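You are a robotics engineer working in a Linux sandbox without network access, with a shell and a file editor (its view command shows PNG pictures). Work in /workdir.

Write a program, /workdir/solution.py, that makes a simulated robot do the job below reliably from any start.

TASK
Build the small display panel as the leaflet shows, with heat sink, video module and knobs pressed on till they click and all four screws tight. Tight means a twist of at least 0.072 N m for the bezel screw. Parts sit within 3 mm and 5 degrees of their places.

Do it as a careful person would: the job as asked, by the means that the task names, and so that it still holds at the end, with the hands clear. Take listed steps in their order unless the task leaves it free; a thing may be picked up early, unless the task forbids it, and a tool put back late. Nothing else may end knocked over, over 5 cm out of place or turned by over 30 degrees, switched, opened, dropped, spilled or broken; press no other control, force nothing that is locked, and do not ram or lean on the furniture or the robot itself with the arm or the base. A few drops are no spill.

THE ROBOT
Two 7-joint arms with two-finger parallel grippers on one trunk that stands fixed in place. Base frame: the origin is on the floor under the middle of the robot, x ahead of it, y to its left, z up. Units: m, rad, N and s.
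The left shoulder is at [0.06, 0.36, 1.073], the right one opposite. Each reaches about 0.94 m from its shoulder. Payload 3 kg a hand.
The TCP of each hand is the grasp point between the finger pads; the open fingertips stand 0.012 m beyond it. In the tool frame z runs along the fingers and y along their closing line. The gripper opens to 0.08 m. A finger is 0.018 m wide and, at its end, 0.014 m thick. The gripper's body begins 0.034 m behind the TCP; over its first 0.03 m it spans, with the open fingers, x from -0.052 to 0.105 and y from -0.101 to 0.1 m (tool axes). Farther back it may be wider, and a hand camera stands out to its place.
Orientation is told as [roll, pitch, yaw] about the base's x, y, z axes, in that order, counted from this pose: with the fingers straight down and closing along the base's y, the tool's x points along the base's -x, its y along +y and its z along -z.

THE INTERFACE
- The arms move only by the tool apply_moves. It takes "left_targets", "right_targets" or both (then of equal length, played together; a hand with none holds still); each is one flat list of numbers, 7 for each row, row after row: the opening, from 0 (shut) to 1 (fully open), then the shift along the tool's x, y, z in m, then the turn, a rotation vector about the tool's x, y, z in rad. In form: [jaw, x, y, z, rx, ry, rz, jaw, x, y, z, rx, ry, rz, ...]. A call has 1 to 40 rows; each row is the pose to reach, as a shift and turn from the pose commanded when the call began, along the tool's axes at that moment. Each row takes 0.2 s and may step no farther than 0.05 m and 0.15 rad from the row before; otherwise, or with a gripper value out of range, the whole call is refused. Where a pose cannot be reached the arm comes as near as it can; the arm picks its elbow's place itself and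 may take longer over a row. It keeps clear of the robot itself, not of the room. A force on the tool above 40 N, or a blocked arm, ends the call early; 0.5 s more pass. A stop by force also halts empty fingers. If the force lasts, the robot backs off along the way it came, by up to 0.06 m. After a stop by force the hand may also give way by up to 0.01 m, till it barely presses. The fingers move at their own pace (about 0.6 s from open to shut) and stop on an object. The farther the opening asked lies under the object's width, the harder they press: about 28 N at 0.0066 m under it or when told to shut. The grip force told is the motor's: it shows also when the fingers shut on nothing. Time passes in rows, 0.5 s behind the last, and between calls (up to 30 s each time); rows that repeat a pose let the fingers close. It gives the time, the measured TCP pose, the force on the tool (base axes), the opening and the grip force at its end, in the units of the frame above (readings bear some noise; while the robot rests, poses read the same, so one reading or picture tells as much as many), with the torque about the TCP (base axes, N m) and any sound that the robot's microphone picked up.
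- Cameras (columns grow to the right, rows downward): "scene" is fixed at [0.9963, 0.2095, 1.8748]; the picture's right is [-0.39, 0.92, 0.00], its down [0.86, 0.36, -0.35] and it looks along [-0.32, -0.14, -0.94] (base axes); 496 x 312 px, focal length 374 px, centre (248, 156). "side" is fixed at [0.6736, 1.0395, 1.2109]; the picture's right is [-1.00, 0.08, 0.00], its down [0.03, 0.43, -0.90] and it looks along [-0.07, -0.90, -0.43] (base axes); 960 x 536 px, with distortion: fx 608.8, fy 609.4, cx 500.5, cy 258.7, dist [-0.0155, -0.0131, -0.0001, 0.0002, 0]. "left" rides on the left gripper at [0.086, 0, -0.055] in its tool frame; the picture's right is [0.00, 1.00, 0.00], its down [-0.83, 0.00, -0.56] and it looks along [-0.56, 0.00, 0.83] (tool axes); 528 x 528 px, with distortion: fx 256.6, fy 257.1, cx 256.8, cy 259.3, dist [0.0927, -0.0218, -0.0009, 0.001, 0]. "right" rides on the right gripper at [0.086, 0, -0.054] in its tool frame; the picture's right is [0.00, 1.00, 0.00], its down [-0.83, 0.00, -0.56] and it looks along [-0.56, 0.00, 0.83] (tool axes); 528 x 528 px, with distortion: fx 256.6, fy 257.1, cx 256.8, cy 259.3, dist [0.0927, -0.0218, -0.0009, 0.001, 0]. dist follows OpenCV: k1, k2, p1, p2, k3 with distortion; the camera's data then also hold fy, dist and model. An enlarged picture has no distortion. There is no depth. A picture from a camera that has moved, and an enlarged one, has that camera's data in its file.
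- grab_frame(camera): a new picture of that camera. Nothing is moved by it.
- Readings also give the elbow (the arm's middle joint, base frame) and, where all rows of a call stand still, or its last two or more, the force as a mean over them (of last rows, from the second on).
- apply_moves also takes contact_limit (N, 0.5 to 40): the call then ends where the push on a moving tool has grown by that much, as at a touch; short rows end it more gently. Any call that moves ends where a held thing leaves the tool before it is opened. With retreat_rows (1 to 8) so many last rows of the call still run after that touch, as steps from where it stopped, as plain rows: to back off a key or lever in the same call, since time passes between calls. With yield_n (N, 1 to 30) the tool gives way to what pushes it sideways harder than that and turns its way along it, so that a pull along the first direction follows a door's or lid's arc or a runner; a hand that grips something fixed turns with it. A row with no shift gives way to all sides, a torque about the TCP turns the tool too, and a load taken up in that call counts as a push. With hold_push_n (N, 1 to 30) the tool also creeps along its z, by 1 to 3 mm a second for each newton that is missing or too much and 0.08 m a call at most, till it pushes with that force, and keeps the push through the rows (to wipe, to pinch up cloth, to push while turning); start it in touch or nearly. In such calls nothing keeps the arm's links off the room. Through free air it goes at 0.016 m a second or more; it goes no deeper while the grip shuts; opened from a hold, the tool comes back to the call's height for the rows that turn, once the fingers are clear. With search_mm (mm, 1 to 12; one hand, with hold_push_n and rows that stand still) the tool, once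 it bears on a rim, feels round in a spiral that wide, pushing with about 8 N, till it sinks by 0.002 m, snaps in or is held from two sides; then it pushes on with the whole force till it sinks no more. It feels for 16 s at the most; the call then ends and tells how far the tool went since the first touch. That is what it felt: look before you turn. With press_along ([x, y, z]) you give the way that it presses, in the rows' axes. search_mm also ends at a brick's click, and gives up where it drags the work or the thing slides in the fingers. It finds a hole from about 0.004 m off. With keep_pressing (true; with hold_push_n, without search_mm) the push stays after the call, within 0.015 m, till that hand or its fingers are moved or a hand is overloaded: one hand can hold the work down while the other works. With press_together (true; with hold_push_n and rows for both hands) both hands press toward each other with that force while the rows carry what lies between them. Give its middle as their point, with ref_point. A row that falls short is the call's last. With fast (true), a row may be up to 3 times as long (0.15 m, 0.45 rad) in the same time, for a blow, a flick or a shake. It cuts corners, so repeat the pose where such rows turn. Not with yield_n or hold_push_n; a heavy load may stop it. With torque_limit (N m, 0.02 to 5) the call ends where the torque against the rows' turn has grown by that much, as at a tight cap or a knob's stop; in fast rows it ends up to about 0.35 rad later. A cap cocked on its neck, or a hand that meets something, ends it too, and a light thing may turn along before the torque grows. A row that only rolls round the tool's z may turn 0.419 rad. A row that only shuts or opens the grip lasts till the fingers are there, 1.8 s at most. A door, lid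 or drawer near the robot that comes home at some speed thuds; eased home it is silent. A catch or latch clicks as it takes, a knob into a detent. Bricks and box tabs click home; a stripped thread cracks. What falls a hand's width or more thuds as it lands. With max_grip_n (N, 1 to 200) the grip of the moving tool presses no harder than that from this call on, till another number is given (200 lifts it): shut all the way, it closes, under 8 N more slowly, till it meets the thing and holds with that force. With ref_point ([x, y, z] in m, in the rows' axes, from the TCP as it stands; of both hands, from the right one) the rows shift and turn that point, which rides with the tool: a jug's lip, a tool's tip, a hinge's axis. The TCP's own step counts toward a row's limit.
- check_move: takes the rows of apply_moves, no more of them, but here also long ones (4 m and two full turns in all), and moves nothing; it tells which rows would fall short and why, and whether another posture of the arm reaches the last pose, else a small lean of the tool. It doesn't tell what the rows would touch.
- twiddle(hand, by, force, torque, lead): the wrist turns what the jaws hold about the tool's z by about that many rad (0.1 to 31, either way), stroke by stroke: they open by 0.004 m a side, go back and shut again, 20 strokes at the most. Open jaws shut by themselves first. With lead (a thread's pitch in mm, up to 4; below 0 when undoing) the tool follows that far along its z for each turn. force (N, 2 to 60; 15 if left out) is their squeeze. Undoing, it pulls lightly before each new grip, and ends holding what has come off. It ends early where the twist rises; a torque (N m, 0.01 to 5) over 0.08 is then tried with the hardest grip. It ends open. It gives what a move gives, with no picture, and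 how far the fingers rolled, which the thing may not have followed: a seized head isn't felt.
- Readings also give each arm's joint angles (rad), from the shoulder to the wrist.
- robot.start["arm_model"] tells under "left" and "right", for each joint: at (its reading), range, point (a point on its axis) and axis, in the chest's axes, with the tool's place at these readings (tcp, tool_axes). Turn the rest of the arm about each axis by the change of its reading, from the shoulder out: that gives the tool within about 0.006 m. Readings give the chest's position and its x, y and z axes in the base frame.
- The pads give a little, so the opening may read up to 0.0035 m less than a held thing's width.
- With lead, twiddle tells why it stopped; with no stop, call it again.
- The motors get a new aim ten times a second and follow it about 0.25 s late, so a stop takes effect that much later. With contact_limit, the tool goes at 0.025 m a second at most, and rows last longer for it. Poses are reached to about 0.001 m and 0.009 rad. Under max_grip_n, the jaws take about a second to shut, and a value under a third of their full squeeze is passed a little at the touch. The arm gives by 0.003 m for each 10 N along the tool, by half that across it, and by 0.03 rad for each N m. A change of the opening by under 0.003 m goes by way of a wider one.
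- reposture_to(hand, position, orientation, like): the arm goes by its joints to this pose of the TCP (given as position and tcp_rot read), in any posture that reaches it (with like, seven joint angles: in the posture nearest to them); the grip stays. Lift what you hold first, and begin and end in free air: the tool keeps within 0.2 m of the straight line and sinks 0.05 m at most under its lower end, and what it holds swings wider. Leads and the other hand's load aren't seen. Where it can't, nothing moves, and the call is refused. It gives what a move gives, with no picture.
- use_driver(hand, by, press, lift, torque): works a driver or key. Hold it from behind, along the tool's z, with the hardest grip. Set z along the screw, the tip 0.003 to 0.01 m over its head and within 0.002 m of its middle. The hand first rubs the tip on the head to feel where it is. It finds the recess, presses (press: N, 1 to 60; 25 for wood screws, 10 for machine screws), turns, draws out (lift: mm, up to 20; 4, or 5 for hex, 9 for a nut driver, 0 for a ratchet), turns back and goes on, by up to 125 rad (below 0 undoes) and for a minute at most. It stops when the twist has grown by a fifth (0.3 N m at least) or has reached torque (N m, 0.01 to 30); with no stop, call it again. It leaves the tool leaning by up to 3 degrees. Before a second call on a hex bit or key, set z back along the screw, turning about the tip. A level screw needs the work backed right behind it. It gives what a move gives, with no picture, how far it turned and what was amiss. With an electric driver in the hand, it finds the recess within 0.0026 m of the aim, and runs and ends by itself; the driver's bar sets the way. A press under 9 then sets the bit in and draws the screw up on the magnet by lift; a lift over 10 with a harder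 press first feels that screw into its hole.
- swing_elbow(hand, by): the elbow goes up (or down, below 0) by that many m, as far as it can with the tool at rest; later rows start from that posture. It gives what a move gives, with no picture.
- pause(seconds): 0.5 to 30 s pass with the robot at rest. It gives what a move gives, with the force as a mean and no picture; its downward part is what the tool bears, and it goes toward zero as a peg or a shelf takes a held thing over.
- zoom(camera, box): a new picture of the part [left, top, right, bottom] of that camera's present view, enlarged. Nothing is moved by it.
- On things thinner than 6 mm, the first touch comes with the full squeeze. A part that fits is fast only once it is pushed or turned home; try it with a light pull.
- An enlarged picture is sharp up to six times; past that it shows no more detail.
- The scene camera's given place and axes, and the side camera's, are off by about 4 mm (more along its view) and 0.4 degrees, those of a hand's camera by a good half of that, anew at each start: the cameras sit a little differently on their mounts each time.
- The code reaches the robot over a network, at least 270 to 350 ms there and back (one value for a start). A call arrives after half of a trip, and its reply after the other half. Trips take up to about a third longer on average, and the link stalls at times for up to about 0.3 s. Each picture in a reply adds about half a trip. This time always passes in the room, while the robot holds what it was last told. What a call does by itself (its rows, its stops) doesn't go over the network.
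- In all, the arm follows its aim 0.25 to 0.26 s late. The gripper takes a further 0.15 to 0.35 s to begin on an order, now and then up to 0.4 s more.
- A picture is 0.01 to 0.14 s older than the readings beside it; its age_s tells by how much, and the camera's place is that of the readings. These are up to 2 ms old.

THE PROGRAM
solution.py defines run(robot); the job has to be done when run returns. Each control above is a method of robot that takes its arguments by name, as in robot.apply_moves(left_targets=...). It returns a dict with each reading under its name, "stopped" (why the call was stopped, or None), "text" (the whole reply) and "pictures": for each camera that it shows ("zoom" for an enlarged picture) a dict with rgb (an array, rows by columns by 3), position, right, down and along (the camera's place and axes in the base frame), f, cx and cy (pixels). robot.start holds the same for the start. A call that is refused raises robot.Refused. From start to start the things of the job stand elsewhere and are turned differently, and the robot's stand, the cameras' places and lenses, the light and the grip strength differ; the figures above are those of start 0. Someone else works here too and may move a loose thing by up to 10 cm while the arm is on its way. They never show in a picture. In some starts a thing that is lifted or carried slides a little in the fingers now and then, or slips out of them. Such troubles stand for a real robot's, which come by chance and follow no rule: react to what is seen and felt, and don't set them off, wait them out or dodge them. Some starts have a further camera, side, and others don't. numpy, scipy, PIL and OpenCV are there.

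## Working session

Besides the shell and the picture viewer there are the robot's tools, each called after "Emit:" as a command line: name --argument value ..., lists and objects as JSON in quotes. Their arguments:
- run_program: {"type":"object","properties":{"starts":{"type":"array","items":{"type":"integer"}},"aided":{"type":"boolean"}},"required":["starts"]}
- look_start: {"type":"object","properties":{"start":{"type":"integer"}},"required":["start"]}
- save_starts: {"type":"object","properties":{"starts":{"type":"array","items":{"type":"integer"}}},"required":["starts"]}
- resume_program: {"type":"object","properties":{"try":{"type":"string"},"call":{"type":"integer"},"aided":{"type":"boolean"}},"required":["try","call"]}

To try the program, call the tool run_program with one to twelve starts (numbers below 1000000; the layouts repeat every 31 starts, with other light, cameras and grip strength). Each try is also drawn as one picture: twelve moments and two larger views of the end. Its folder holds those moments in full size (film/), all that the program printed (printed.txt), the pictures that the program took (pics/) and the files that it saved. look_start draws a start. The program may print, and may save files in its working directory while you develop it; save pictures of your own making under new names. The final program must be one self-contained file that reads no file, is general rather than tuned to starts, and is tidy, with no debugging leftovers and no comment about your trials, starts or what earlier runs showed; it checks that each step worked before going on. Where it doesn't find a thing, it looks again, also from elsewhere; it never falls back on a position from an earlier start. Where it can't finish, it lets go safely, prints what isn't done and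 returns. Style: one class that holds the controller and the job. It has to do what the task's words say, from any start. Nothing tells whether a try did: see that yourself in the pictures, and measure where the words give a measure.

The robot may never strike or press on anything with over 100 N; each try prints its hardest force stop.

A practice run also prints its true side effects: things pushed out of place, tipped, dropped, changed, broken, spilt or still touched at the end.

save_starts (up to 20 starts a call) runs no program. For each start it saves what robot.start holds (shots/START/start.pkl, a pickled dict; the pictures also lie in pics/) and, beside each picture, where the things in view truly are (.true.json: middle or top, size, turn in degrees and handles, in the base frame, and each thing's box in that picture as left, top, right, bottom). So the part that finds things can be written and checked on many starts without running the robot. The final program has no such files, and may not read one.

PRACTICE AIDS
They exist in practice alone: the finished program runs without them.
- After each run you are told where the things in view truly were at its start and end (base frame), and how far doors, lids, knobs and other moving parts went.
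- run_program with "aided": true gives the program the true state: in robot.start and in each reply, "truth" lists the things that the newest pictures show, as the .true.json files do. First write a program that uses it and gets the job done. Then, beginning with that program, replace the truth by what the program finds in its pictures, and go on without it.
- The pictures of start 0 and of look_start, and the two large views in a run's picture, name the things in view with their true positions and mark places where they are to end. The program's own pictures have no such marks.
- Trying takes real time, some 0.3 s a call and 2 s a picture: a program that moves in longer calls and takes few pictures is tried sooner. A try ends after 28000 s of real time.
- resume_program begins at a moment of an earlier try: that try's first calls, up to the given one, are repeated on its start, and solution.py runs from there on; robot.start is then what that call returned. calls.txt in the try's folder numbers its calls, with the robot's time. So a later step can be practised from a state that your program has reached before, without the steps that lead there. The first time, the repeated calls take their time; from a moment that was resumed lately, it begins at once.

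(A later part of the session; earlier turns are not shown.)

```bash
cd /workdir; cat src/d_planning.py
```

```text
# ---------------------------------------------------------------- reach, room and grips

SHOULDERS = {"left": np.array([60, 360, 1073]), "right": np.array([60, -360, 1073])}
MID_TWIST = {"left": -45, "right": 45}
EYE = np.array([86, 0, -54.5])
FINGERTIP = 12.3
HIGH = BENCH + 305


def other_hand(hand):
    return HANDS[hand == HANDS[0]]


def stance(hand, tool):
    """A tool pose as place, lean and twist; the twist counts from the middle of the wrist's range."""
    lean = unit(np.cross(-Z, tool[:3, 2])) * angle(-Z, tool[:3, 2])
    closing = Rotation.from_rotvec(-lean, degrees=True).apply(tool[:3, 1])
    twist = bearing(closing) - 90 - bearing(tool[:3, 3] - SHOULDERS[hand]) - MID_TWIST[hand]
    return np.r_[tool[:3, 3], lean[:2], (twist + 180) % 360 - 180]


def tool_pose(hand, values):
    """The reverse of stance."""
    yaw = values[5] + MID_TWIST[hand] + bearing(values[:3] - SHOULDERS[hand])
    return nudged(pose(*values[:3], yaw) @ DOWN, np.r_[0, 0, 0, np.radians(values[3:5]), 0])


def glide(stances, pace):
    """A stance for each row on the way through the stances, with a gentle start and end."""
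    steps = np.abs(np.diff(stances, axis=0))
    turns = norm(steps[:, 3:5], axis=1) + steps[:, 5] + norm(steps[:, :2], axis=1) / 7
    rows = np.r_[0, np.cumsum(np.maximum(norm(steps[:, :3], axis=1) / 46, turns / 8.2))] / pace
    count = int(rows[-1] + 2.9)
    speeds = np.minimum(np.arange(count), np.arange(count)[::-1]).clip(0, 2) + 1
    marks = np.cumsum(speeds) * rows[-1] / speeds.sum()
    return np.column_stack([np.interp(marks, rows, column) for column in np.transpose(stances)])


def wrist(hand, tool):
    """From the shoulder to the wrist's middle, which lies behind the tool and beside its axis."""
    axis = tool[:3, 2]
    out = tool[:3, 3] - 207 * axis - SHOULDERS[hand]
    aside = unit(out - (out @ axis) * axis)
    return out - 88 * aside * (1 if aside @ (unit(out) + 0.5 * Z) > 0 else -1)


def backbend(hand, tool):
    """By how much the wrist bends backwards, if the elbow is up."""
    out, upper_arm, forearm = wrist(hand, tool), 327, 393
    cosine = (out @ out + forearm ** 2 - upper_arm ** 2) / (2 * forearm * norm(out))
    frame = pose(yaw=bearing(out), pitch=angle(out, Z) + np.degrees(np.arccos(min(cosine, 1))) + 12)
    return angle(frame[:3, 2], tool[:3, 2]) if frame[:3, 0] @ tool[:3, 2] < -0.15 else 0


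def overreach(hand, tool):
    """How far a pose lies beyond the arm's range, in mm or degrees; below 0 within it."""
    stretch, twist = norm(wrist(hand, tool)), abs(stance(hand, tool)[5])
    return max(270 - stretch, stretch - 717, twist - 140, angle(tool[:3, 2], -Z) - 88, backbend(hand, tool) - 26)


def strain(hand, tool, leeway=0.0):
    """How awkward a pose is for the arm; infinite where it is out of reach."""
    if overreach(hand, tool) > leeway:
        return np.inf
    stretch, twist = norm(wrist(hand, tool)) - leeway, stance(hand, tool)[5]
    return 5 / (719 - stretch) + (twist / 120) ** 2 + angle(tool[:3, 2], -Z) / 15


def arm_parts(hand, tool, jaw):
    out = wrist(hand, tool)
    forearm = pose(*SHOULDERS[hand] + out, bearing(-out), angle(-out, Z))
    fingers = [make_thing("finger", tool @ pose(y=side * jaw / 2, yaw=90 - side * 90)) for side in (1, -1)]
    return fingers + [make_thing("palm", tool), make_thing("forearm", forearm)]


def clearance(movers, scene, limit):
    """The least distance of the movers from the bench and the scene, or limit where that is less."""
    for mover in movers:
        points, centre = carry(mover.pose, mover.form.skin), middle(mover)
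        limit = min(limit, points[:, 2].min() - BENCH)
        for thing in scene:
            if limit > -10 and norm(middle(thing) - centre) < mover.form.radius + thing.form.radius + limit:
                limit = distance(thing, points, limit).min()
                limit = distance(mover, carry(thing.pose, thing.form.skin), limit).min()
    return limit


def in_sight(tool, place, radius, screens):
    """Whether a hand's camera has a free and near view of a level disc."""
    eye = carry(tool, EYE)
    x, y, z = carry(inv(tool), place) - EYE
    if not (-0.85 * z < x < 0.1 * z and abs(y) < 0.7 * z and norm([x, y, z]) < 420):
        return False
    ends = place + radius * np.array([X, Y, -X, -Y, 0 * Z])
    return not any(hidden(screen, ends + unit(eye - ends), eye).any() for screen in screens)


def viewpoints(place, span):
    """Tool poses that show the place from about span mm away, each with a cost."""
    options = []
    for way, slant, lean, stretch in product(range(0, 360, 20), (8, 22, 36, 50, 64), (0, 20, 40), (1, 1.35, 1.8)):
        if 0 < slant - lean < 38:
            eye = place + stretch * span * carry(pose(yaw=way, pitch=-slant), Z)
            options.append((abs(slant - 28) / 30 + 2 * stretch, pose(*eye, way, -lean) @ DOWN @ pose(*-EYE)))
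    return options


def flanks(width, place, turns=(0,), play=0, depth=0, cost=0):
    """Pairs of faces to grip: best at place, but also up to play mm along and depth mm down from it."""
    return [Record(width=width, frame=pose(*place, turn), play=play, depth=depth, cost=cost) for turn in turns]


def pinch(flank, pitch, side, along=0.0, bite=4.0, down=0.0, roll=0.0, skew=0.0, slack=7.0):
    """A grip whose pads hold the place bite mm from their end; side -1 or 1 puts it near a corner."""
    lower = down * flank.depth + flank.width / 2 * abs(np.tan(np.radians(roll)))
    frame = (flank.frame @ pose(along * flank.play, 0, -lower, skew, 0, roll) @ pose(pitch=pitch) @ DOWN
             @ pose(side * (bite - 9), 0, bite - FINGERTIP))
    awry = abs(roll) + abs(skew)
    cost = (flank.cost + abs(pitch) / 15 + abs(side + np.clip(pitch / 15, -1, 1)) / 2 + 3 * abs(along)
            + (4 - bite) + (7 - slack) + awry / 8)
    return Record(cost=cost, width=flank.width, gape=flank.width + slack + awry / 4, frame=frame)


def recipe(faces, seats=(), base=None, entry=6, push=0, grips=()):
    """How a thing is handled.

    seats: its places in the housing; base: the part that it is aimed by;
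    entry: how far over its place it may first touch; push: N to click it in.
    """
    grips = list(grips)
    for flank, pitch in product(faces, range(-50, 51, 5)):
        low_corner = np.clip(-pitch / 15, -1, 1)
        grips += [pinch(flank, pitch, low_corner, along) for along in ((0, -0.6, 0.6) if flank.play > 8 else [0])]
        if flank.width < 10:
            grips += [pinch(flank, pitch, side, bite=2.6) for side in {0, -low_corner}]
    return Record(faces=faces, grips=sorted(grips, key=lambda grip: grip.cost), seats=[pose(*seat) for seat in seats],
                  base=base, entry=entry, push=push)


DRIVER_GRIPS = [Record(cost=0, width=42, gape=62, frame=pose(0, -pitch / 9, 200 + pitch / 9, 90, -pitch) @ DOWN)
                for pitch in range(40, 71, 5)]
RECIPES = {  # in the leaflet's order
    "board": recipe(flanks(54, (0, 0, 1), (0, 180), 30) + flanks(33, (23, 0, 6.5), (0, 180), cost=4)
                    + flanks(13, (23, 0, 6.5), (90, 270), 9, cost=8), [(-22, 0, 9)], entry=27),
    "sink": recipe(flanks(30, (0, 0, 10.5), play=12, depth=8), [(-40, 0, 13.2)], "board", 4, 12),
    "video": recipe(flanks(40, (0, 0, 9.5), [0], 9, 2) + flanks(26, (0, 0, 9.5), [90], 15, 2),
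                    [(1, 0, 11.5)], "board", 5, 9),
    "speaker": recipe(flanks(34, (0, 0, 11.5), play=6, depth=8), [(51, 0, 4)], "board"),
    "display": recipe(flanks(56, (0, 0, 6), (0, 180), 40, 3), [(0, 0, 29.3)], entry=7),
    "bezel": recipe([flank for y in (-41.7, 41.7) for flank in flanks(33, (0, y, 4.3), (0, 180), 40)],
                    [(0, 0, 40)], entry=21),
    "screw": recipe(flanks(9, (0, 0, 13.2)), [(*at, 39.2) for at in HOLES], "bezel", 7),
    "driver": recipe([], entry=64, grips=DRIVER_GRIPS),
    "knob": recipe(flanks(30, (0, 0, 13), play=6, depth=9), [(*at, 47) for at in SHAFTS], "bezel", 13, 10),
}


def snag(hand, tool, grip, scene):
    """How deep the fingers would shut into something that lies between them and their part."""
    return -clearance(arm_parts(hand, tool, grip.width + 1)[:2], scene, 0)


def optimum(effort, limits, rounds):
    return differential_evolution(effort, limits, popsize=rounds // 8, maxiter=rounds, tol=0, polish=False).x


def contrive(hand, thing, flank, quarter, scene):
    """Searches a quarter turn for a grip on a thing in a tight spot or on its back, as near its top as can be."""
    def grip_for(values):
        grip = pinch(flank, *values[1:])
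        grip.frame = pose(yaw=quarter + values[0] * (not thing.form.fold)) @ grip.frame
        return grip

    def effort(values):
        grip = grip_for(values)
        tool = thing.pose @ grip.frame
        excess = max(overreach(hand, tool) + 0.5, angle(tool[:3, 2], -Z) - 60)
        if excess > 0:
            return 200 + excess
        lack = 3 - clearance(arm_parts(hand, tool, grip.gape), scene + [thing], 3) + snag(hand, tool, grip, scene)
        return grip.cost + lack * min(lack, 5)

    roll, skew = (20, 12) if thing.form.radius < 30 else (1, 1)
    limits = [(-45, 45), (-180, 180), (-1, 1), (-1, 1), (2, 4), (0, 1), (-roll, roll), (-skew, skew), (4, 7)]
    return grip_for(optimum(effort, limits, 50))


def stroke(hand, thing, scene):
    """Searches for a stroke of a fingertip on a thing that draws it into the open and into reach."""
    points, rings = carry(thing.pose, thing.form.skin), ((thing.form.radius + 12, 0), (60, 35), (100, 35))
    top = points[points[:, 2] > points[:, 2].max() - 0.8]
    halo = middle(thing) + [out * heading(a) + up * Z for (out, up), a in product(rings, range(0, 360, 15))]

    def stroke_for(values):
        side, share, x, y, jaw, way = values[3:]
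        touch = (1 - share) * top.mean(0) + share * top[(top @ heading(side)).argmax()]
        start = tool_pose(hand, np.r_[touch, values[:3]]) @ pose(x, y + np.sign(y) * jaw / 2, -FINGERTIP)
        shifts = np.outer((0, 15, 40), heading(way))
        tools = [shifted(start, shift) for shift in shifts]
        if (excess := max(overreach(hand, tool) for tool in tools) + 1) > 0:
            return Record(effort=2000 + excess, room=-1)
        room = clearance([part for tool in tools for part in arm_parts(hand, tool, jaw)], scene, 2)
        drawn = [make_thing(thing.kind, shifted(thing.pose, shift + 3 * Z)) for shift in shifts[1:]]
        lack = 2 - room - clearance(drawn, scene, 0) - clearance(arm_parts(hand, start, jaw)[:2], [thing], 0)
        crowd = np.any([distance(other, halo + shifts[-1], 1) < 0 for other in scene], 0).sum()
        far = min(norm(middle(drawn[-1]) - shoulder) for shoulder in SHOULDERS.values())
        effort = 40 * lack + crowd + far / 20 + max(far - 880, 0) ** 2 / 30 + strain(hand, start) + share
        return Record(effort=effort, room=room, hand=hand, jaw=jaw, start=start, shift=shifts[-1])

    limits = [(-40, 40), (-40, 40), (-135, 135), (0, 360), (0, 0.7), (-9, 9), (-14, 14), (0, 70), (0, 360)]
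    return stroke_for(optimum(lambda values: stroke_for(values).effort, limits, 80))


def alike(thing, frame, cost=0):
    """Places (cost, pose) in which a thing lies as it does in frame."""
    twists = (0, -10, 10, -20, 20) if thing.kind == "driver" else [0]  # it swivels in its holder
    turns = [0] if thing.kind in ONE_WAY else np.arange(0, 360, 360 / (thing.form.fold or 24))
    return [(cost + abs(twist) / 4, frame @ pose(yaw=turn + twist)) for turn, twist in product(turns, twists)]


def rests(thing, spot):
    """Ways (cost, pose) to set a thing down on the bench: so that it tips upright, or else onto its side."""
    form, places = thing.form, []
    leans = {0: 0, 12: 2, 24: 5, 36: 9, 45: 14, 90: 24, 97: 26, 104: 29, 180: 60}
    if form.radius > 30:  # the fingertips reach below a flat part
        leans, spot = {0: 0}, spot + 4 * Z
    for lean, cost in ({0: 0, 78: 24, 90: 27} if thing.kind == "screw" else leans).items():
        sides = range(0, 360, 90 if form.fold else 15) if lean % 180 else [0]
        for way, side in product(range(0, 360, 30 if lean else 15), sides):
            away = abs(way - 180) * (45 < lean < 135)  # its top should face the robot
            if away < 100:
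                places.append((cost + away / 30, resting(form, pose(yaw=way, pitch=lean) @ pose(yaw=side), spot)))
    return places


def bit_places(screw):
    """Places for the driver on a screw. Leaning it towards the robot gains reach."""
    recess = carry(screw.pose, screw.form.high * Z)
    ways = [bearing(recess - SHOULDERS[hand]) + turn for hand, turn in product(HANDS, (0, -20, 20))]
    return [(1.5 * lean, pose(*recess, way, -lean) @ pose(yaw=-90)) for way, lean in product(ways, range(16))]


def best_place(hand, places, grip, jaw, scene, bound=np.inf, leeway=0.0):
    """Of the places for a thing, the one where the grip has most ease and room, with its cost."""
    best = None
    rated = [(cost + strain(hand, frame @ grip, leeway / 2), frame) for cost, frame in places if cost < bound]
    for cost, frame in sorted(rated, key=lambda pair: pair[0]):
        if cost >= bound - 0.2:
            break
        room = clearance(arm_parts(hand, frame @ grip, jaw), scene, 3)
        if room + leeway > 0.2 and cost + (3 - room) ** 2 / 2 < bound:
            bound, best = cost + (3 - room) ** 2 / 2, frame
    return (np.inf, None) if best is None else (bound, best)
```

```bash
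cd /workdir; sed -n 1,400p src/e_builder.py
```

```text
# ---------------------------------------------------------------- the controller and the job

SMALL = {"sink": 0.6, "video": 0.6, "speaker": 0.7, "knob": 0.65, "screw": 0.52}  # least quality of a fit
LARGE = {  # where each is looked for first, in the housing's frame, with the height of its middle
    "leaflet": (0, 300, 126), "holder": (300, 100, 21), "tray": (300, 0, -8.5), "screwdriver": (300, 0, -1),
    "rest": (-300, 0, -12), "board": (-300, 0, 4), "display": (-300, 0, 3.6), "bezel": (-300, 0, 8),
}
LEANS = {  # how each may lie, from the likely to the unlikely
    **dict.fromkeys(SMALL, [(0, 15, 30), (90, 180), (45, 60, 75, 105, 120, 135, 150, 165)]),
    **dict.fromkeys(("board", "display", "bezel"), [(0,), (10, 22), (35,)]),
    "screw": [(0, 25, 78), (90, 180), (45, 63, 105, 120, 150)], "driver": [(0,), (85, 95), (15, 70, 110)],
}
STATIONS = [(-330, -85), (-330, 60), (-50, 60), (-30, -85), (220, -85), (200, 60), (460, 60), (480, -85)]
SURFACES = ("tray", "rest", "stand", "holder", "nest", "housing", "board", "display", "bezel")
SURE = 3.5  # evidence that no look-alike reaches
AWKWARD = 14  # the effort of a plan from which on a better one is sought
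CEILING = BENCH + 450
RELAXED = [-0.35, 0.1, 0.0, 2.1, 0.0, 0.95, -0.35]  # joint angles of a parked arm
TILE = [107, 5, 407, 305]
TORQUE = 0.15  # N m, twice what counts as tight
SCREW_HOME = 35.2  # height of a tight screw's tip in the housing


class PanelBuilder:
    """A step that goes wrong raises RuntimeError; it is then tried again from what the cameras show."""

    def __init__(self, robot):
        self.robot = robot
        self.reading = robot.start
        self.aim = {hand: self.tool(hand) for hand in HANDS}
        self.jaw = {hand: 80.0 for hand in HANDS}
        self.lens = {hand: robot.start["pictures"][hand] for hand in HANDS}
        self.camera = {hand: inv(self.tool(hand)) @ make_view(self.lens[hand], hand, pose()).told for hand in HANDS}
        self.mount = {hand: pose() for hand in HANDS}
        self.things = []
        self.lost = {}
        self.surveys = 0
        self.panel = None
        self.driver_home = None

    # ------------------------------------------------------------ what is where

    def tool(self, hand):
        roll, pitch, yaw = np.degrees(self.reading[f"{hand}_tcp_rot"])
        return pose(*1000 * np.array(self.reading[f"{hand}_position"]), yaw, pitch, roll) @ DOWN

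    def opening(self, hand):
        return 1000 * self.reading[f"{hand}_gripper_width"]

    def clicked(self):
        return "snap" in str(self.reading.get("heard"))

    def each(self, kind):
        return [thing for thing in self.things if thing.kind == kind]

    def load(self, hand):
        return next((thing for thing in self.things if thing.hand == hand), None)

    def lose(self, part, how):
        self.things = [thing for thing in self.things if thing is not part]
        self.lost[part.kind] = np.array(part.trail[-8:] + [middle(part)])
        raise RuntimeError(f"the {part.kind} {how}")

    def others(self, but):
        return [thing for thing in self.things if thing is not but]

    def near(self, part):
        return [thing for thing in self.others(part) if distance(thing, middle(part)[None], 250)[0] < 250]

    def arm(self, hand):
        return arm_parts(hand, self.tool(hand), self.opening(hand))

    def scene(self, hand):
        """All that a hand has to keep clear of."""
        return [thing for thing in self.things if thing.hand != hand] + self.arm(other_hand(hand))

    def screens(self, hand, but):
        """All that may hide a thing from a hand's camera."""
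        return self.others(but) + self.arm(hand)[:2] + self.arm(other_hand(hand))

    # ------------------------------------------------------------ moving

    def rows(self, hand, poses):
        values, before = [], np.zeros(3)
        for frame in poses:
            shift, turn = np.split(difference(pose(), inv(self.aim[hand]) @ frame), 2)
            before = min(turn, turn - 2 * np.pi * unit(turn), key=lambda same: norm(same - before))
            values += [min(self.jaw[hand] / 80, 1), *shift / 1000, *before]
        return {f"{hand}_targets": [float(value) for value in values]}

    def send(self, hand, poses, **options):
        """Runs the poses as rows, keeps track of the commanded pose, and tells why they stopped."""
        for first in range(0, len(poses), 40):
            part, start = poses[first:first + 40], self.aim[hand]
            self.reading = self.robot.apply_moves(**self.rows(hand, part), **options)
            stopped, tool = self.reading["stopped"], self.tool(hand)
            way, error = difference(start, part[-1]), difference(part[-1], tool)
            if stopped or "hold_push_n" in options or norm(error[:3]) > 6:
                self.aim[hand] = tool
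            elif norm(self.reading[f"{hand}_ft_force"]) > 5:
                self.aim[hand] = part[-1]
            else:
                self.aim[hand] = nudged(part[-1], error * min(0.8, 0.25 + norm(way[:3]) / 400))
            dropped = "left the tool" in (stopped or "")
            if load := self.load(hand):
                done = np.argmin([norm(frame[:3, 3] - tool[:3, 3]) for frame in part]) + 1
                load.trail += [carry(frame @ load.held, load.form.middle) for frame in part[:done]]
                load.pose = tool @ load.held
                load.fast |= self.clicked()
                if dropped or self.opening(hand) < 3:
                    self.lose(load, "slipped out of the fingers")
            elif dropped:  # late news of a slip that is already known
                return self.send(hand, poses[first:], **options)
            if stopped:
                return stopped
        return ""

    def move(self, hand, goal):
        if self.send(hand, between(self.aim[hand], goal, 15, 5) + [goal] * 2):
            raise RuntimeError(f"the {hand} hand was stopped")

    def feel(self, hand, goal, force, step=2.0):
        """Moves slowly towards goal, and tells whether the hand met something."""
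        return bool(self.send(hand, between(self.aim[hand], goal, step, 3) + [goal], contact_limit=force))

    def set_jaw(self, hand, opening):
        self.jaw[hand] = opening
        self.send(hand, [self.aim[hand]])

    def room(self, hand, tool, scene, limit):
        load = self.load(hand)
        movers = arm_parts(hand, tool, max(self.jaw[hand], self.opening(hand)))
        return clearance(movers + ([make_thing(load.kind, tool @ load.held)] if load else []), scene, limit)

    def climb(self, hand, course, scene):
        """How high a hand must be at each stance of a course, if it never goes down again."""
        level, levels = course[0, 2], []
        for values in course:
            while level < CEILING and self.room(hand, tool_pose(hand, np.r_[values[:2], level, values[3:]]), scene, 14) < 14:
                level += 8
            levels.append(level)
        return np.array(levels[1:] + [level])

    def route(self, hand, goal):
        """A clear way to goal, or None. A load is kept low, so that it cannot fall far."""
        scene, load = self.scene(hand), self.load(hand)
        start, end = stance(hand, self.aim[hand]), stance(hand, goal)
        for pull in (0, 70, 160):
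            half = (start + end) / 2
            half[:3] += pull * heading(bearing(SHOULDERS[hand] - half[:3]))
            course = np.vstack([start, glide([start, half, end], 0.5)])
            there, back = self.climb(hand, course, scene), self.climb(hand, course[::-1], scene)[::-1]
            low, top = np.minimum(there, back), max(there[-1], back[0])
            straight = np.maximum(low, np.linspace(there[0], back[-1], len(low)))
            for levels in (low, straight, top + 50) if load else (straight, low, top + 50):
                course[:, 2] = levels
                way = [tool_pose(hand, values) for values in glide([start, *course, end], 0.55 if load else 1)] + [goal]
                if (low.max() < CEILING and all(norm(wrist(hand, tool)) < 719 for tool in way)
                        and all(self.room(hand, tool, scene, 1) > 0 for tool in way) and self.reaches(hand, way)):
                    return way
        return None

    def reaches(self, hand, way):
        sparse = way[::-(len(way) // 30 + 1)][::-1]
        return "fall short" not in self.robot.check_move(**self.rows(hand, sparse))["text"]

    def follow(self, hand, way):
        if way is None:
            raise RuntimeError(f"the {hand} hand has no clear way")
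        stopped = any(self.send(hand, leg) for leg in np.array_split(way, len(way) // 20 + 1))
        if not stopped and 6 < offset(self.tool(hand), way[-1]) < 30:
            self.move(hand, way[-1])
        if stopped or offset(self.tool(hand), way[-1]) > 6:
            raise RuntimeError(f"the {hand} hand did not arrive")

    def travel(self, hand, goal):
        way = self.route(hand, goal)
        if way is None and self.wound_up(hand):
            self.park(hand)
            way = self.route(hand, goal)
        self.follow(hand, way)

    def wound_up(self, hand):
        """Whether the shoulder joints have turned against each other, which takes away from their range."""
        return abs(self.reading[f"{hand}_joint angles"][2]) > 1

    def park(self, hand):
        goal = pose(600, 1.55 * SHOULDERS[hand][1], HIGH) @ DOWN
        if offset(self.aim[hand], goal) > 20:
            self.follow(hand, self.route(hand, goal))
        if self.wound_up(hand):
            position, orientation = (list(self.reading[f"{hand}_{name}"]) for name in ("position", "tcp_rot"))
            self.reading = self.robot.reposture_to(hand=hand, position=position, orientation=orientation, like=RELAXED)
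            self.aim[hand] = self.tool(hand)

    def make_ready(self, hand):
        self.park(other_hand(hand))
        if self.wound_up(hand):
            self.park(hand)

    def take_hand(self, place):
        """The hand nearer to a place; the other makes way."""
        hand = min(HANDS, key=lambda name: norm(place - SHOULDERS[name]) + norm(place - self.aim[name][:3, 3]) / 4)
        self.make_ready(hand)
        return hand

    # ------------------------------------------------------------ looking

    def picture(self, hand, box):
        reply = self.robot.zoom(camera=hand, box=[int(value) for value in box])
        return make_view(reply["pictures"]["zoom"], hand, self.mount[hand])

    def zoom(self, hand, points, margin):
        """An enlarged picture of the points and of margin mm around them."""
        lens = self.lens[hand]
        full = min(lens["rgb"].shape[:2])
        local = carry(inv(self.tool(hand) @ self.camera[hand] @ self.mount[hand]), np.atleast_2d(points))
        flat = np.vstack([(local[:, :2] + by) / local[:, 2:].clip(1) for by in (-margin, margin)]).clip(-1.1, 1.1)
        flat *= 1 + lens["dist"][0] * (flat ** 2).sum(1, keepdims=True)
        pixels = (flat * lens["f"] + [lens["cx"], lens["cy"]]).clip(0, full)
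        size = int(max(np.ptp(pixels, axis=0).max(), full / 6))
        corner = np.rint((pixels.min(0) + pixels.max(0) - size) / 2).clip(0, full - size)
        return self.picture(hand, [*corner, *(corner + size)])

    def face(self, hand, place, radius, span, but=None, views=(), apart=28):
        """Brings a camera to where it sees the place, from another side than in the views, if it can."""
        scene = self.scene(hand)
        screens = [thing for thing in scene if thing is not but]
        now = stance(hand, self.aim[hand])

        def suits(tool):
            sight = carry(tool, EYE) - place
            return (all(angle(sight, view.pose[:3, 3] - place) > apart for view in views)
                    and in_sight(tool, place, radius, screens))

        def effort(cost, tool):
            return cost + strain(hand, tool) + norm((stance(hand, tool) - now) / [300, 300, 300, 90, 90, 120])

        if suits(self.aim[hand]) and 0.6 < norm(carry(self.aim[hand], EYE) - place) / span < 1.7:
            return True
        options = sorted(((effort(*option), option[1]) for option in viewpoints(place, span)), key=lambda pair: pair[0])
        for cost, tool in options:
            if cost < np.inf and suits(tool) and self.room(hand, tool, scene, 25) > 24:
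                if way := self.route(hand, tool):
                    self.follow(hand, way)
                    return True
        return False

    def close_up(self, hand, points, margin, but=None):
        """An enlarged picture with the other known small parts painted out, lest they be taken for the one sought."""
        view = self.zoom(hand, points, margin)
        decoys = [part for part in self.others(but) if part.kind in SMALL and not self.concealed(part, view)]
        mask = (covered(view, decoys) & ~covered(view, [but] if but else [])).astype(np.uint8)
        view.image = cv2.inpaint(view.image.astype(np.uint8), mask, 2, cv2.INPAINT_TELEA).astype(np.float32)
        return view

    def concealed(self, part, view):
        points = carry(part.pose, part.form.skin)
        return np.any([hidden(thing, points, view.pose[:3, 3]) for thing in self.others(part)], 0).mean() > 0.85

    def views_of(self, hand, thing, margin):
        """Pictures of a thing from two sides, as far as the hand can get them."""
        views, points = [], carry(thing.pose, thing.form.skin)
        top = np.r_[middle(thing)[:2], points[:, 2].max()]
        radius, span = min(0.7 * thing.form.radius, 15), min(140 + thing.form.radius, 230)
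        while len(views) < 2 and any(self.face(hand, top, size, span, thing, views) for size in (radius, 0)):
            views.append(self.close_up(hand, points, margin, thing))
        return views

    def credit(self, kind, found, but=None):
        """The evidence of a fit, or none where that would put the thing into something else or into mid-air."""
        part, scene = make_thing(kind, found.pose), self.others(but)
        depth = -min(distance(thing, middle(part)[None], 0)[0] for thing in scene)
        sunk = depth > min(part.form.radius / 5, 4.5) or clearance([part], [], 0) < -7
        afloat = clearance([part], scene, 21) > min(0.45 * part.form.radius, 20)
        known = kind in SMALL and any(norm(middle(part) - middle(twin)) < 9 for twin in scene if twin.kind in SMALL)
        return 0 if sunk or afloat or known else found.evidence

    def look(self, hand, part):
        """Measures a part's pose from two sides, and returns the evidence for it: 0 if it is not there."""
        views, screens, fits = self.views_of(hand, part, 22), self.screens(hand, part), []
        if not views:
            return 0
        for leans in LEANS[part.kind]:
            frames = [part.pose] + attitudes(part.form, middle(part), leans)
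            fits.append(locate(part.form, views, frames, 20, (20, 20, 5), screens))
            found = max(fits, key=lambda each: self.credit(part.kind, each, part))
            if found.quality > 0.8:
                break
        if found.quality < 0.53 or self.credit(part.kind, found, part) < 1.8:
            return 0
        backwards = part.kind in ONE_WAY and found.pose[:3, 0] @ self.panel[:3, 0] < 0
        part.pose, part.trail = found.pose @ pose(yaw=180 * backwards), []
        ground = [thing for thing in self.others(part) if thing.kind in SURFACES and tilt(part.pose) > 45]
        part.pose = shifted(part.pose, min(-clearance([part], ground, 0), 2.5) * Z)
        return found.evidence

    def find_housing(self):
        """Finds the housing, and calibrates both cameras on it from above all that stands on the bench."""
        form = SHAPES["housing"]
        for place in ([720, 60, BENCH + 44], [720, -150, BENCH + 44], [720, 270, BENCH + 44]):
            hand = self.take_hand(place)
            self.travel(hand, pose(place[0] - 20, place[1], HIGH + 40) @ DOWN)
            frames = [frame @ pose(yaw=180) for frame in attitudes(form, np.array(place), [0])]
            found = sweep(form, [self.picture(hand, [40, 0, 480, 440])], frames, 170)
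            if found.quality > 0.6:
                break
        else:
            raise RuntimeError("the housing is not to be seen")
        housing, unknown, matches = make_thing("housing", found.pose), make_thing("unknown", found.pose), []
        self.things = [unknown]
        for hand, end in zip(HANDS, (-30, 30)):
            self.park(other_hand(hand))
            views = []
            while len(views) < 4 and self.face(hand, carry(housing.pose, [end, 0, 39]), 0, 330, unknown, views, 33):
                views.append(self.zoom(hand, carry(housing.pose, form.skin), 8))
                screens = self.screens(hand, unknown)
                found = locate(form, views[-1:], [housing.pose], 12, (20, 3, 0.5), screens)
                if found.quality > 0.6:
                    matches.append(match_edges(form, found.pose, views[-1], 0.8, screens))
            if sum(match.view.hand == hand for match in matches) < 2:
                raise RuntimeError(f"the {hand} camera shows the housing too badly")
        frame, self.mount = calibrate(housing.pose, matches)
        self.panel = housing.pose = pose(*frame[:3, 3], bearing(frame[:3, 0]))
        self.things = [housing, make_thing("nest", self.panel)]
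        return True

    def tile(self, place):
        """A picture of the bench from high over a place."""
        hand = self.take_hand(place)
        out = (place - SHOULDERS[hand])[:2]
        self.travel(hand, pose(*SHOULDERS[hand][:2] + unit(out) * min(norm(out), 765), HIGH) @ DOWN)
        return self.picture(hand, TILE)

    def missing(self, kinds):
        return [kind for kind in kinds if len(self.each(kind)) < (len(RECIPES[kind].seats) if kind in SMALL else 1)]

    def find_large(self, kind, tiles, centre):
        form = SHAPES[kind]
        frames = attitudes(form, centre, [87 if kind == "screwdriver" else 0])
        if kind == "leaflet":
            frames = [frame for frame in frames if frame[:3, 1] @ self.panel[:3, 1] > 0.7]
        near = sorted(tiles, key=lambda tile: abs((tile.pose[:3, 3] - centre) @ self.panel[:3, 0]))[:4]
        found = sweep(form, near, frames, 200)
        if found.quality > (0.65 if kind in RECIPES else 0.5) and found.evidence > 1:
            self.things.append(make_thing(kind, found.pose))
            if kind == "holder":
                self.driver_home = shifted(found.pose, 6 * Z)
                self.things.append(make_thing("driver", self.driver_home))
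            if kind == "bezel" and not self.each("stand"):
                self.things.append(make_thing("stand", found.pose))

    def find_small(self, tiles):
        """Looks closely at each speck in the tiles, till no small part is missing."""
        spots = [(score, place, tile) for tile in tiles for score, place in specks(tile, self.things)]
        spots = sorted(spots, key=lambda spot: (spot[0] < 0.22, spot[1][1] if spot[0] >= 0.22 else -spot[0]))
        empty = []
        for _, place, tile in spots:
            if not self.missing(SMALL) or len(empty) > 12:
                break
            known = [(onto_level(tile, middle(part), place[2]), part.form.radius + 3)
                     for part in self.things if part.kind in SMALL]
            if all(norm(place - centre) > radius for centre, radius in known + empty) and not self.identify(place):
                empty.append((place, 12))

    def identify(self, place):
        hand = self.take_hand(place)
        if not self.face(hand, place + 8 * Z, 6, 210):
            return False
        view, screens = self.close_up(hand, place, 45), self.screens(hand, None)
        spots = [np.r_[place[:2], patch[2]] for patch in self.patches(place, 20)]
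        for kind in self.missing(SMALL):
            windows = [Record(view=view, screens=screens, spot=spot, reach=SHAPES[kind].radius + 4) for spot in spots]
            fits = [self.recognise(kind, window, sum(LEANS[kind][:self.surveys], ())) for window in windows]
            found = max(fits, key=lambda each: self.credit(kind, each))
            if found.quality > SMALL[kind] and self.credit(kind, found) > 1.5:
                self.things.append(make_thing(kind, found.pose))
                return True
        return False

    def survey(self):
        """Looks over the whole bench, each time from other places, for all that has not been found."""
        shift = min(self.surveys, 1) * heading(137 * self.surveys) * [110, 45, 0]
        self.surveys += 1
        tiles = [self.tile(carry(self.panel, [x, y, 0] + shift)) for x, y in STATIONS]
        for side in (1, 0, -1):
            for kind in self.missing(LARGE):
                self.find_large(kind, tiles, carry(self.panel, np.multiply(LARGE[kind], [side, 1, 1])))
        if self.missing(("leaflet", "holder")):
            raise RuntimeError("the tall things on the bench are not all to be seen")
        self.find_small(tiles)

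    def patches(self, place, reach):
        """A spot on each broad surface that lies within reach of a place."""
        spread = np.linspace(-reach, reach, 7)
        points = np.stack(np.meshgrid(place[0] + spread, place[1] + spread, BENCH + np.arange(0, 72, 1.5)), -1)
        filled = np.any([distance(thing, points, 1) < 0.7 for thing in self.things if thing.kind in SURFACES], 0)
        tops = (filled * points[..., 2]).max(2).clip(BENCH)
```

```bash
cd /workdir; sed -n 400,800p src/e_builder.py
```

```text
        tops = (filled * points[..., 2]).max(2).clip(BENCH)
        return [np.r_[np.median(points[tops == top, 0, :2], 0), top] for top in np.unique(tops)[::-1]
                if (tops == top).sum() > 5]

    def windows(self, form, trail):
        """Pictures of patches of the bench and of what stands on it, ever farther from a trail."""
        pitch = min(4 * form.radius, 70)
        grid = [np.median(trail, 0)[:2] + pitch * np.array(by) for by in product(range(-8, 9), repeat=2)]
        offs = [norm(trail[:, :2] - place, axis=1) for place in grid]
        for place in ranked((-off.min() - off.mean(), place) for off, place in zip(offs, grid) if off.min() < 140):
            for patch in self.patches(place, pitch / 2):
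                hand, spot, reach = self.take_hand(patch), np.r_[place, patch[2]], 0.6 * pitch
                if self.face(hand, patch + 8 * Z, 0, 120 + 3 * min(form.radius, 50)):
                    view = self.close_up(hand, spot + 8 * Z, reach + form.radius + 5)
                    yield Record(view=view, screens=self.screens(hand, None), spot=spot, reach=reach)

    def recognise(self, kind, window, leans):
        form = SHAPES[kind]
        frames = [resting(form, frame, window.spot) for frame in attitudes(form, window.spot, leans)]
        return locate(form, [window.view], frames, window.reach, (20, form.radius / 5, 5), window.screens)

    def suspects(self, kind, trail):
        """Poses in which a lost thing may be: first as it may well lie, then in any way."""
        likely, possible, unlikely = LEANS[kind]
        windows = []
        if kind == "driver":
            yield self.driver_home
        for window in self.windows(SHAPES[kind], trail):
            windows.append(window)
            if self.credit(kind, found := self.recognise(kind, window, likely + possible)) > 1.2:
                yield found.pose
        fits = [self.recognise(kind, window, likely + possible + unlikely) for window in windows]
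        yield from ranked((found.evidence, found.pose) for found in fits if self.credit(kind, found) > 0)[:16]

    def hunt(self, kind):
        """Looks for a thing that has fallen or was moved. A doubtful find counts only if there is no better one."""
        finds = []
        for frame in self.suspects(kind, self.lost[kind]):
            part = make_thing(kind, frame)
            if all(norm(middle(part) - middle(tried)) > 8 for _, tried in finds):
                self.things.append(part)
                finds.append((self.look(self.take_hand(middle(part)), part), self.things.pop()))
                if finds[-1][0] > SURE:
                    break
        else:
            self.survey()
        if self.missing([kind]):
            self.things += ranked(find for find in finds if find[0])[:1]
        del self.lost[kind]

    def fetch(self, kind, rank=lambda thing: 0):
        """The loose thing of a kind that ranks first, newly measured."""
        if kind in self.lost:
            self.hunt(kind)
        if all(thing.fitted for thing in self.each(kind)):
            self.survey()
        loose = [thing for thing in self.each(kind) if not thing.fitted]
        if not loose:
            raise RuntimeError(f"no loose {kind} is to be seen")
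        part = min(loose, key=rank)
        hand = self.take_hand(middle(part))
        if not self.look(hand, part):
            self.lose(part, "is not where it was")
        if distance(self.each("housing")[0], middle(part)[None], 20)[0] < 20:
            covered_up = any(bezel.fitted or bezel is part for bezel in self.each("bezel"))
            self.gauge(hand, "bezel" if covered_up else "housing")
        return part

    def gauge(self, hand, kind):
        """Measures how the panel has shifted in its nest, by the housing or by a part fitted to it."""
        base = self.each(kind)[0]
        seat = RECIPES[kind].seats[0] if kind in RECIPES else pose()
        view = self.zoom(hand, carry(self.panel @ seat, base.form.skin), 5)
        guesses = [self.panel @ seat @ pose(x, y) for x, y in ((0, 0), *product((-1.5, 1.5), repeat=2))]
        found = best_fit(base.form, guesses, [view], (2, 0.3, 0.05), self.screens(hand, base), 2)
        if found.quality < 0.6 or found.evidence < 2.5:
            return
        frame = found.pose @ inv(seat)
        panel = pose(*frame[:2, 3], self.panel[2, 3], bearing(frame[:3, 0]))
        for thing in self.things:
            if thing.fitted or thing.kind == "housing":
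                thing.pose = panel @ inv(self.panel) @ thing.pose
        self.panel = panel

    # ------------------------------------------------------------ handling

    def plan(self, part, *errands, grips=None):
        """The best hand and grip to bring a part to one place of each errand, or None."""
        scene, best, bound = self.others(part), None, np.inf
        for grip, hand in product(grips or RECIPES[part.kind].grips, HANDS):
            base = grip.cost + norm(middle(part) - SHOULDERS[hand]) / 200
            cost, start = best_place(hand, alike(part, part.pose, base), grip.frame, grip.gape, self.things, bound)
            for places in errands:
                if cost < bound:
                    cost += best_place(hand, places, grip.frame, grip.width + 3, scene, bound - cost)[0]
            if cost < bound and not snag(hand, start @ grip.frame, grip, scene):
                bound, best = cost, Record(hand=hand, grip=grip, start=start, effort=cost - 4 * len(errands))
        return best

    def plan_hard(self, part, *errands):
        """The same, but where the usual grips won't do, with others that suit just the way in which the part lies."""
        if (plan := self.plan(part, *errands)) and plan.effort < AWKWARD:
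            return plan
        steps, near = RECIPES[part.kind], self.near(part)
        quarters = range(0, 360, 360 // (part.form.fold or 4))
        grips = [contrive(hand, part, flank, turn, near) for hand, flank, turn in product(HANDS, steps.faces, quarters)]
        return self.plan(part, *errands, grips=grips + steps.grips)

    def spare_places(self, part):
        """Ways to set a part down for a new grip, at the freest spots in front of the housing."""
        scene, level = self.others(part), BENCH - self.panel[2, 3]
        spots = carry(self.panel, [[x, -160, level] for x in range(-300, 301, 25)])
        rooms = np.min([distance(thing, spots + 5 * Z, 60 + part.form.radius) for thing in scene], 0)
        merits = rooms - norm(spots - middle(part), axis=1) / 30
        return [(cost + (merits.max() - merits[i]) / 10, frame)
                for i in np.argsort(-merits)[:3] for cost, frame in rests(part, spots[i])
                if part.kind in SMALL or clearance([make_thing(part.kind, shifted(frame, 3 * Z))], scene, 3) > 2]

    def pick(self, part, plan):
        if plan is None:
            raise RuntimeError(f"no hand can grip the {part.kind}")
        hand, grip, form = plan.hand, plan.grip, part.form
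        closing = (plan.start @ grip.frame)[:3, 1]
        up = unit(Z - closing[2] * closing)
        self.make_ready(hand)
        self.jaw[hand] = grip.gape
        self.travel(hand, shifted(plan.start @ grip.frame, 45 * up))
        screens = self.screens(hand, part)
        view = self.zoom(hand, carry(part.pose, form.edges[:, :3]), 6)
        guesses = [part.pose] + search(form, [view], [part.pose], 3, 1)
        found = best_fit(form, guesses, [view], (2, 0.1, 0.3), screens)
        if found.quality < 0.4 and len(seen_edges(form, part.pose, view, screens)) > 40:
            raise RuntimeError(f"the {part.kind} has moved")
        start = shifted(plan.start, (carry(found.pose, form.middle) - middle(part)) * [1, 1, 0])
        if self.feel(hand, start @ grip.frame, 4, 4) and difference(start @ grip.frame, self.tool(hand))[2] > 2:
            raise RuntimeError(f"the fingers met something at the {part.kind}")
        self.close_on(part, hand, grip, start)
        self.move(hand, shifted(self.aim[hand], (84 if part.kind == "driver" else 18) * up))

    def close_on(self, part, hand, grip, start):
        self.set_jaw(hand, 0)
        if not -4.5 < self.opening(hand) - grip.width < 2.5:
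            raise RuntimeError(f"the fingers missed the {part.kind}")
        if norm(self.reading[f"{hand}_ft_force"]) > 6:
            raise RuntimeError(f"the fingers caught something beside the {part.kind}")
        held = inv(grip.frame)  # the pads centre the part and turn it flat against them
        part.held = nudged(held, difference(held, inv(self.tool(hand)) @ start) * [1, 0, 1, 0, 1, 0])
        part.hand, part.fast = hand, False

    def has_slid(self, part):
        """Looks whether a part has slid in the fingers, and takes that into account."""
        tool, screens = self.tool(part.hand), self.screens(part.hand, part)
        views = [self.zoom(part.hand, carry(part.pose, part.form.edges[:, :3]), 10)]
        found = fit(part.form, part.pose, views, (2, 2, 5), screens)
        if found.quality < 0.75:
            slides = product((0, -3, 3), (0, -3, 3), (0, -7, 7))
            guesses = [tool @ pose(x, 0, z, pitch=pitch) @ part.held for x, z, pitch in slides]
            found = best_fit(part.form, guesses, views, (2, 2, 5), screens, max(1.5, 2 * part.form.grain))
        shift = carry(found.pose, part.form.middle) - middle(part)
        turned = angle(part.pose[:3, 2], found.pose[:3, 2]) > 1.5 + 70 / part.form.radius
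        if found.evidence < 3 or norm(shift * [1, 1, 0.6]) < 1.4 and not turned:
            return False
        part.pose = found.pose if turned or part.kind not in SMALL else shifted(part.pose, shift)
        part.held = inv(tool) @ part.pose
        return True

    def hover(self, part, places, height):
        """Carries a part over the best of the places, which it returns."""
        for _ in range(3):
            jaw, scene = self.opening(part.hand) + 4, self.others(part)
            place = best_place(part.hand, places, inv(part.held), jaw, scene, leeway=3)[1]
            if place is None:
                raise RuntimeError(f"the {part.kind} is held badly")
            self.travel(part.hand, shifted(place @ inv(part.held), height * Z))
            if not self.has_slid(part):
                break
        return place

    def touch(self, hand, goal, jaw=0):
        """Lowers the empty fingers towards goal, and tells whether they met something."""
        self.make_ready(hand)
        self.set_jaw(hand, jaw)
        self.travel(hand, shifted(goal, 22 * Z))
        return self.feel(hand, goal, 3)

    def press(self, hand, force, axis=Z, rows=None, **options):
        along = [float(value) for value in -axis @ self.aim[hand][:3, :3]]
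        return self.send(hand, rows or [self.aim[hand]] * 8, hold_push_n=force, press_along=along, **options)

    def put(self, part, places, steps=recipe([], entry=0)):
        """Lowers the held part onto its place, feels for the way in where it sticks, and lets go."""
        hand = part.hand
        seat = inv(self.panel) @ self.hover(part, places, steps.entry + 14)
        if steps.base:
            self.gauge(hand, steps.base)
        goal = self.panel @ seat @ inv(part.held)
        self.move(hand, shifted(goal, (steps.entry + 2) * Z))
        self.feel(hand, shifted(goal, -(2 if steps.push else 4) * Z), 3, 1.2)
        if steps.push:
            self.press(hand, steps.push)
        if steps.entry and not part.fast and difference(goal, self.tool(hand))[2] > 2:
            self.press(hand, max(steps.push, 8), search_mm=3)
        self.release(hand)

    def release(self, hand):
        if load := self.load(hand):
            load.hand = None
        self.set_jaw(hand, self.jaw[hand] or self.opening(hand) + 5)
        self.move(hand, shifted(self.aim[hand], 35 * Z))

    # ------------------------------------------------------------ fitting parts

    def seated(self, part, seat):
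        places = [frame for _, frame in alike(part, seat)]
        error = min((difference(frame, part.pose) for frame in places), key=lambda step: abs(step[5]))
        proud = 3 if RECIPES[part.kind].push or part.kind == "screw" else 1.8
        return (norm(error[:2]) < 3 and error[2] < proud and tilt(part.pose) < 1 + 60 / part.form.radius
                and (abs(np.degrees(error[5])) < 4 or not part.form.fold))

    def press_home(self, part):
        """Presses a seated part with the shut fingertips, harder where it has not clicked yet."""
        if plan := self.plan(part):
            self.touch(plan.hand, plan.start @ plan.grip.frame)
            self.press(plan.hand, RECIPES[part.kind].push * (0.7 if part.fast else 2))
            part.fast |= self.clicked()
            self.move(plan.hand, shifted(self.aim[plan.hand], 35 * Z))

    def drag(self, part):
        """Draws a part that no hand can grip a little way, with a fingertip on its top."""
        best = min((stroke(hand, part, self.near(part)) for hand in HANDS), key=lambda each: each.effort)
        if best.room < 0 or not self.touch(best.hand, shifted(best.start, -5 * Z), best.jaw):
            self.lose(part, "is not to be got at")
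        hand, start = best.hand, self.aim[best.hand]
        self.press(hand, 3, rows=[start] * 3 + between(start, shifted(start, best.shift), 3, 3))
        part.pose = shifted(part.pose, best.shift)
        self.move(hand, shifted(self.aim[hand], 35 * Z))

    def set_aside(self, part):
        """Moves a part to a free spot, turning it upright or towards that."""
        places = self.spare_places(part)
        if plan := self.plan_hard(part, places):
            self.pick(part, plan)
            self.put(part, places)
        else:
            self.drag(part)

    def free_cramped(self):
        """Moves out a screw or knob that no hand could get at once the bezel is on, till there is none."""
        for kind in list(self.lost):
            self.hunt(kind)
        present, parts = self.things, self.each("screw") + self.each("knob")
        self.things = present + [make_thing(kind, self.panel @ seat)
                                 for kind in ("display", "bezel", "screw") for seat in RECIPES[kind].seats]
        cramped = next((part for part in parts if not (plan := self.plan_hard(part)) or plan.effort > AWKWARD), None)
        self.things = present
        if cramped:
            self.set_aside(self.fetch(cramped.kind, lambda thing: thing is not cramped))
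        return not cramped

    def take_stock(self):
        """Finds all parts, with up to three surveys, and makes them easy to get at."""
        self.survey()
        if self.missing(RECIPES) and self.surveys < 3:
            return False
        self.persist(self.free_cramped)
        return True

    def install(self, kind):
        """Brings a part to a free seat, by way of the bench where it needs a new grip, or finds it seated."""
        steps = RECIPES[kind]
        seats = [self.panel @ seat for seat in steps.seats]
        seats = [seat for seat in seats if all(offset(twin.pose, seat) > 9 for twin in self.each(kind) if twin.fitted)]
        part = self.fetch(kind, lambda thing: min(offset(thing.pose, seat) for seat in seats) * (9 + tilt(thing.pose)))
        if any(self.seated(part, seat) or part.fast and offset(part.pose, seat) < 5 for seat in seats):
            if steps.push:
                self.press_home(part)
            part.fitted = part.fast or not steps.push
            return part.fitted
        places = [place for seat, drop in product(seats, (0, 2, 4) if kind == "screw" else [0])
                  for place in alike(part, shifted(seat, drop * Z), 2 * drop + 4 * (seat[0, 3] < self.panel[0, 3] - 20))]
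        if plan := (self.plan if steps.push else self.plan_hard)(part, places):
            self.pick(part, plan)
            self.put(part, places, steps)
        else:
            self.set_aside(part)
        return False

    # ------------------------------------------------------------ driving screws

    def take_driver(self):
        if held := [driver for driver in self.each("driver") if driver.hand]:
            return held[0]
        driver = self.fetch("driver")
        plan = self.plan(driver, *(bit_places(screw) for screw in self.each("screw") if not screw.fast))
        if plan and tilt(driver.pose) < 10:
            self.driver_home = pose(*plan.start[:3, 3], bearing(plan.start[:3, 0]))
        self.pick(driver, plan)
        return driver

    def sight(self, driver, screw):
        """Looks at bit and screw with the free hand, and tells where the driver's tip has to go."""
        helper = other_hand(driver.hand)
        views = self.views_of(helper, screw, 32)
        if not views:
            raise RuntimeError("there is no view of the screw")
        screens = [thing for thing in self.screens(helper, screw) if thing is not driver]
        head = locate(screw.form, views, [screw.pose], 4, (5, 5, 3), screens)
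        bit = fit(SHAPES["bit"], driver.pose, views, (1, 0.1, 0.1), screens, 2.2)
        if min(head.quality, bit.quality) < 0.45:
            raise RuntimeError("the bit is not to be seen over the screw")
        screw.pose = head.pose
        return carry(screw.pose, screw.form.high * Z) + difference(bit.pose, driver.pose)[:3]

    def set_bit(self, driver, recess):
        """Lowers the bit till it touches, and again where it has landed off the middle."""
        hand, axis = driver.hand, driver.pose[:3, 2]
        goal = shifted(self.tool(hand), recess - driver.pose[:3, 3])
        for tolerance in (0.7, 0.8, 1.0, 1.2, 1.4):
            self.move(hand, shifted(goal, 3 * axis))
            touched = self.feel(hand, shifted(goal, -6 * axis), 2.5, 1)
            miss = np.cross(axis, np.cross(recess - driver.pose[:3, 3], axis))
            if touched and norm(miss) < tolerance:
                return
            goal = shifted(goal, 0.6 * miss)
        raise RuntimeError("the bit does not land in the screw")

    def tighten(self, seat):
        """The driver runs while it is pushed; the wrist's slight turn sets the axis whose twist is watched."""
        screw = min(self.each("screw"), key=lambda thing: offset(self.panel @ seat, thing.pose))
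        driver = self.take_driver()
        hand, helper = driver.hand, other_hand(driver.hand)
        self.park(helper)
        self.hover(driver, bit_places(screw), 9)
        self.set_bit(driver, self.sight(driver, screw))
        axis = driver.pose[:3, 2]
        rows = [nudged(self.aim[hand], np.r_[0, 0, 0, -0.001 * row * axis]) for row in range(1, 41)]
        twisted = "torque grew" in self.press(hand, 12, axis, rows, torque_limit=TORQUE)
        self.move(hand, shifted(self.aim[hand], 16 * axis))
        view, home = self.zoom(helper, middle(screw), 18), self.panel[2, 3] + SCREW_HOME
        guesses = [pose(*screw.pose[:2, 3], home + rise) for rise in np.arange(-1, 5, 0.7)]
        found = best_fit(screw.form, guesses, [view], (0.3, 1, 1), self.screens(helper, screw), 1.2)
        screw.pose, screw.fast = found.pose, twisted and found.pose[2, 3] < home + 1.7
        return screw.fast

    def stow_driver(self):
        driver = self.each("driver")[0] if any(self.load(hand) for hand in HANDS) else self.fetch("driver")
        if not driver.hand and offset(driver.pose, self.driver_home) < 10 and tilt(driver.pose) < 8:
            return True
        driver = self.take_driver()
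        self.park(other_hand(driver.hand))
        self.put(driver, [(abs(twist), self.driver_home @ pose(yaw=twist)) for twist in (0, -7, 7)], RECIPES["driver"])
        return False

    # ------------------------------------------------------------ the job

    def recover(self):
        """After a setback, sets a held part down and draws the hands back. The driver stays in its hand."""
        for hand in HANDS:
            load = self.load(hand)
            if self.room(hand, self.aim[hand], self.scene(hand), 10) < 10:
                self.move(hand, shifted(self.aim[hand], 30 * Z)) if load else self.release(hand)
            if load and load.kind != "driver":
                self.put(load, self.spare_places(load))

    def persist(self, step, *arguments, tries=12):
        """Repeats a step till it finds its work done, and tells whether it did."""
        for _ in range(tries):
            try:
                self.recover()
                if step(*arguments):
                    return True
            except (RuntimeError, self.robot.Refused) as setback:
                print(f"Setback: {setback}")
        return False

    def clear_hands(self):
        for hand in sorted(HANDS, key=lambda name: not self.load(name)):
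            if self.load(hand):
                self.stow_driver()
            self.park(hand)
        return True

    def build(self):
        jobs = [("find the housing", self.find_housing), ("find the parts", self.take_stock)]
        for kind, steps in RECIPES.items():
            jobs += [(f"fit {kind} {i + 1}", self.install, kind) for i in range(len(steps.seats))]
            if kind == "screw":
                jobs += [(f"tighten screw {i}", self.tighten, seat) for i, seat in enumerate(steps.seats, 1)]
                jobs += [("put the driver back", self.stow_driver)]
        while jobs and self.persist(*jobs[0][1:]):
            jobs.pop(0)
        undone = [job[0] for job in jobs] + ["clear the hands"] * (not self.persist(self.clear_hands, tries=3))
        print("Not done: " + ", ".join(undone) if undone else "The panel is built.")


def run(robot):
    PanelBuilder(robot).build()
```

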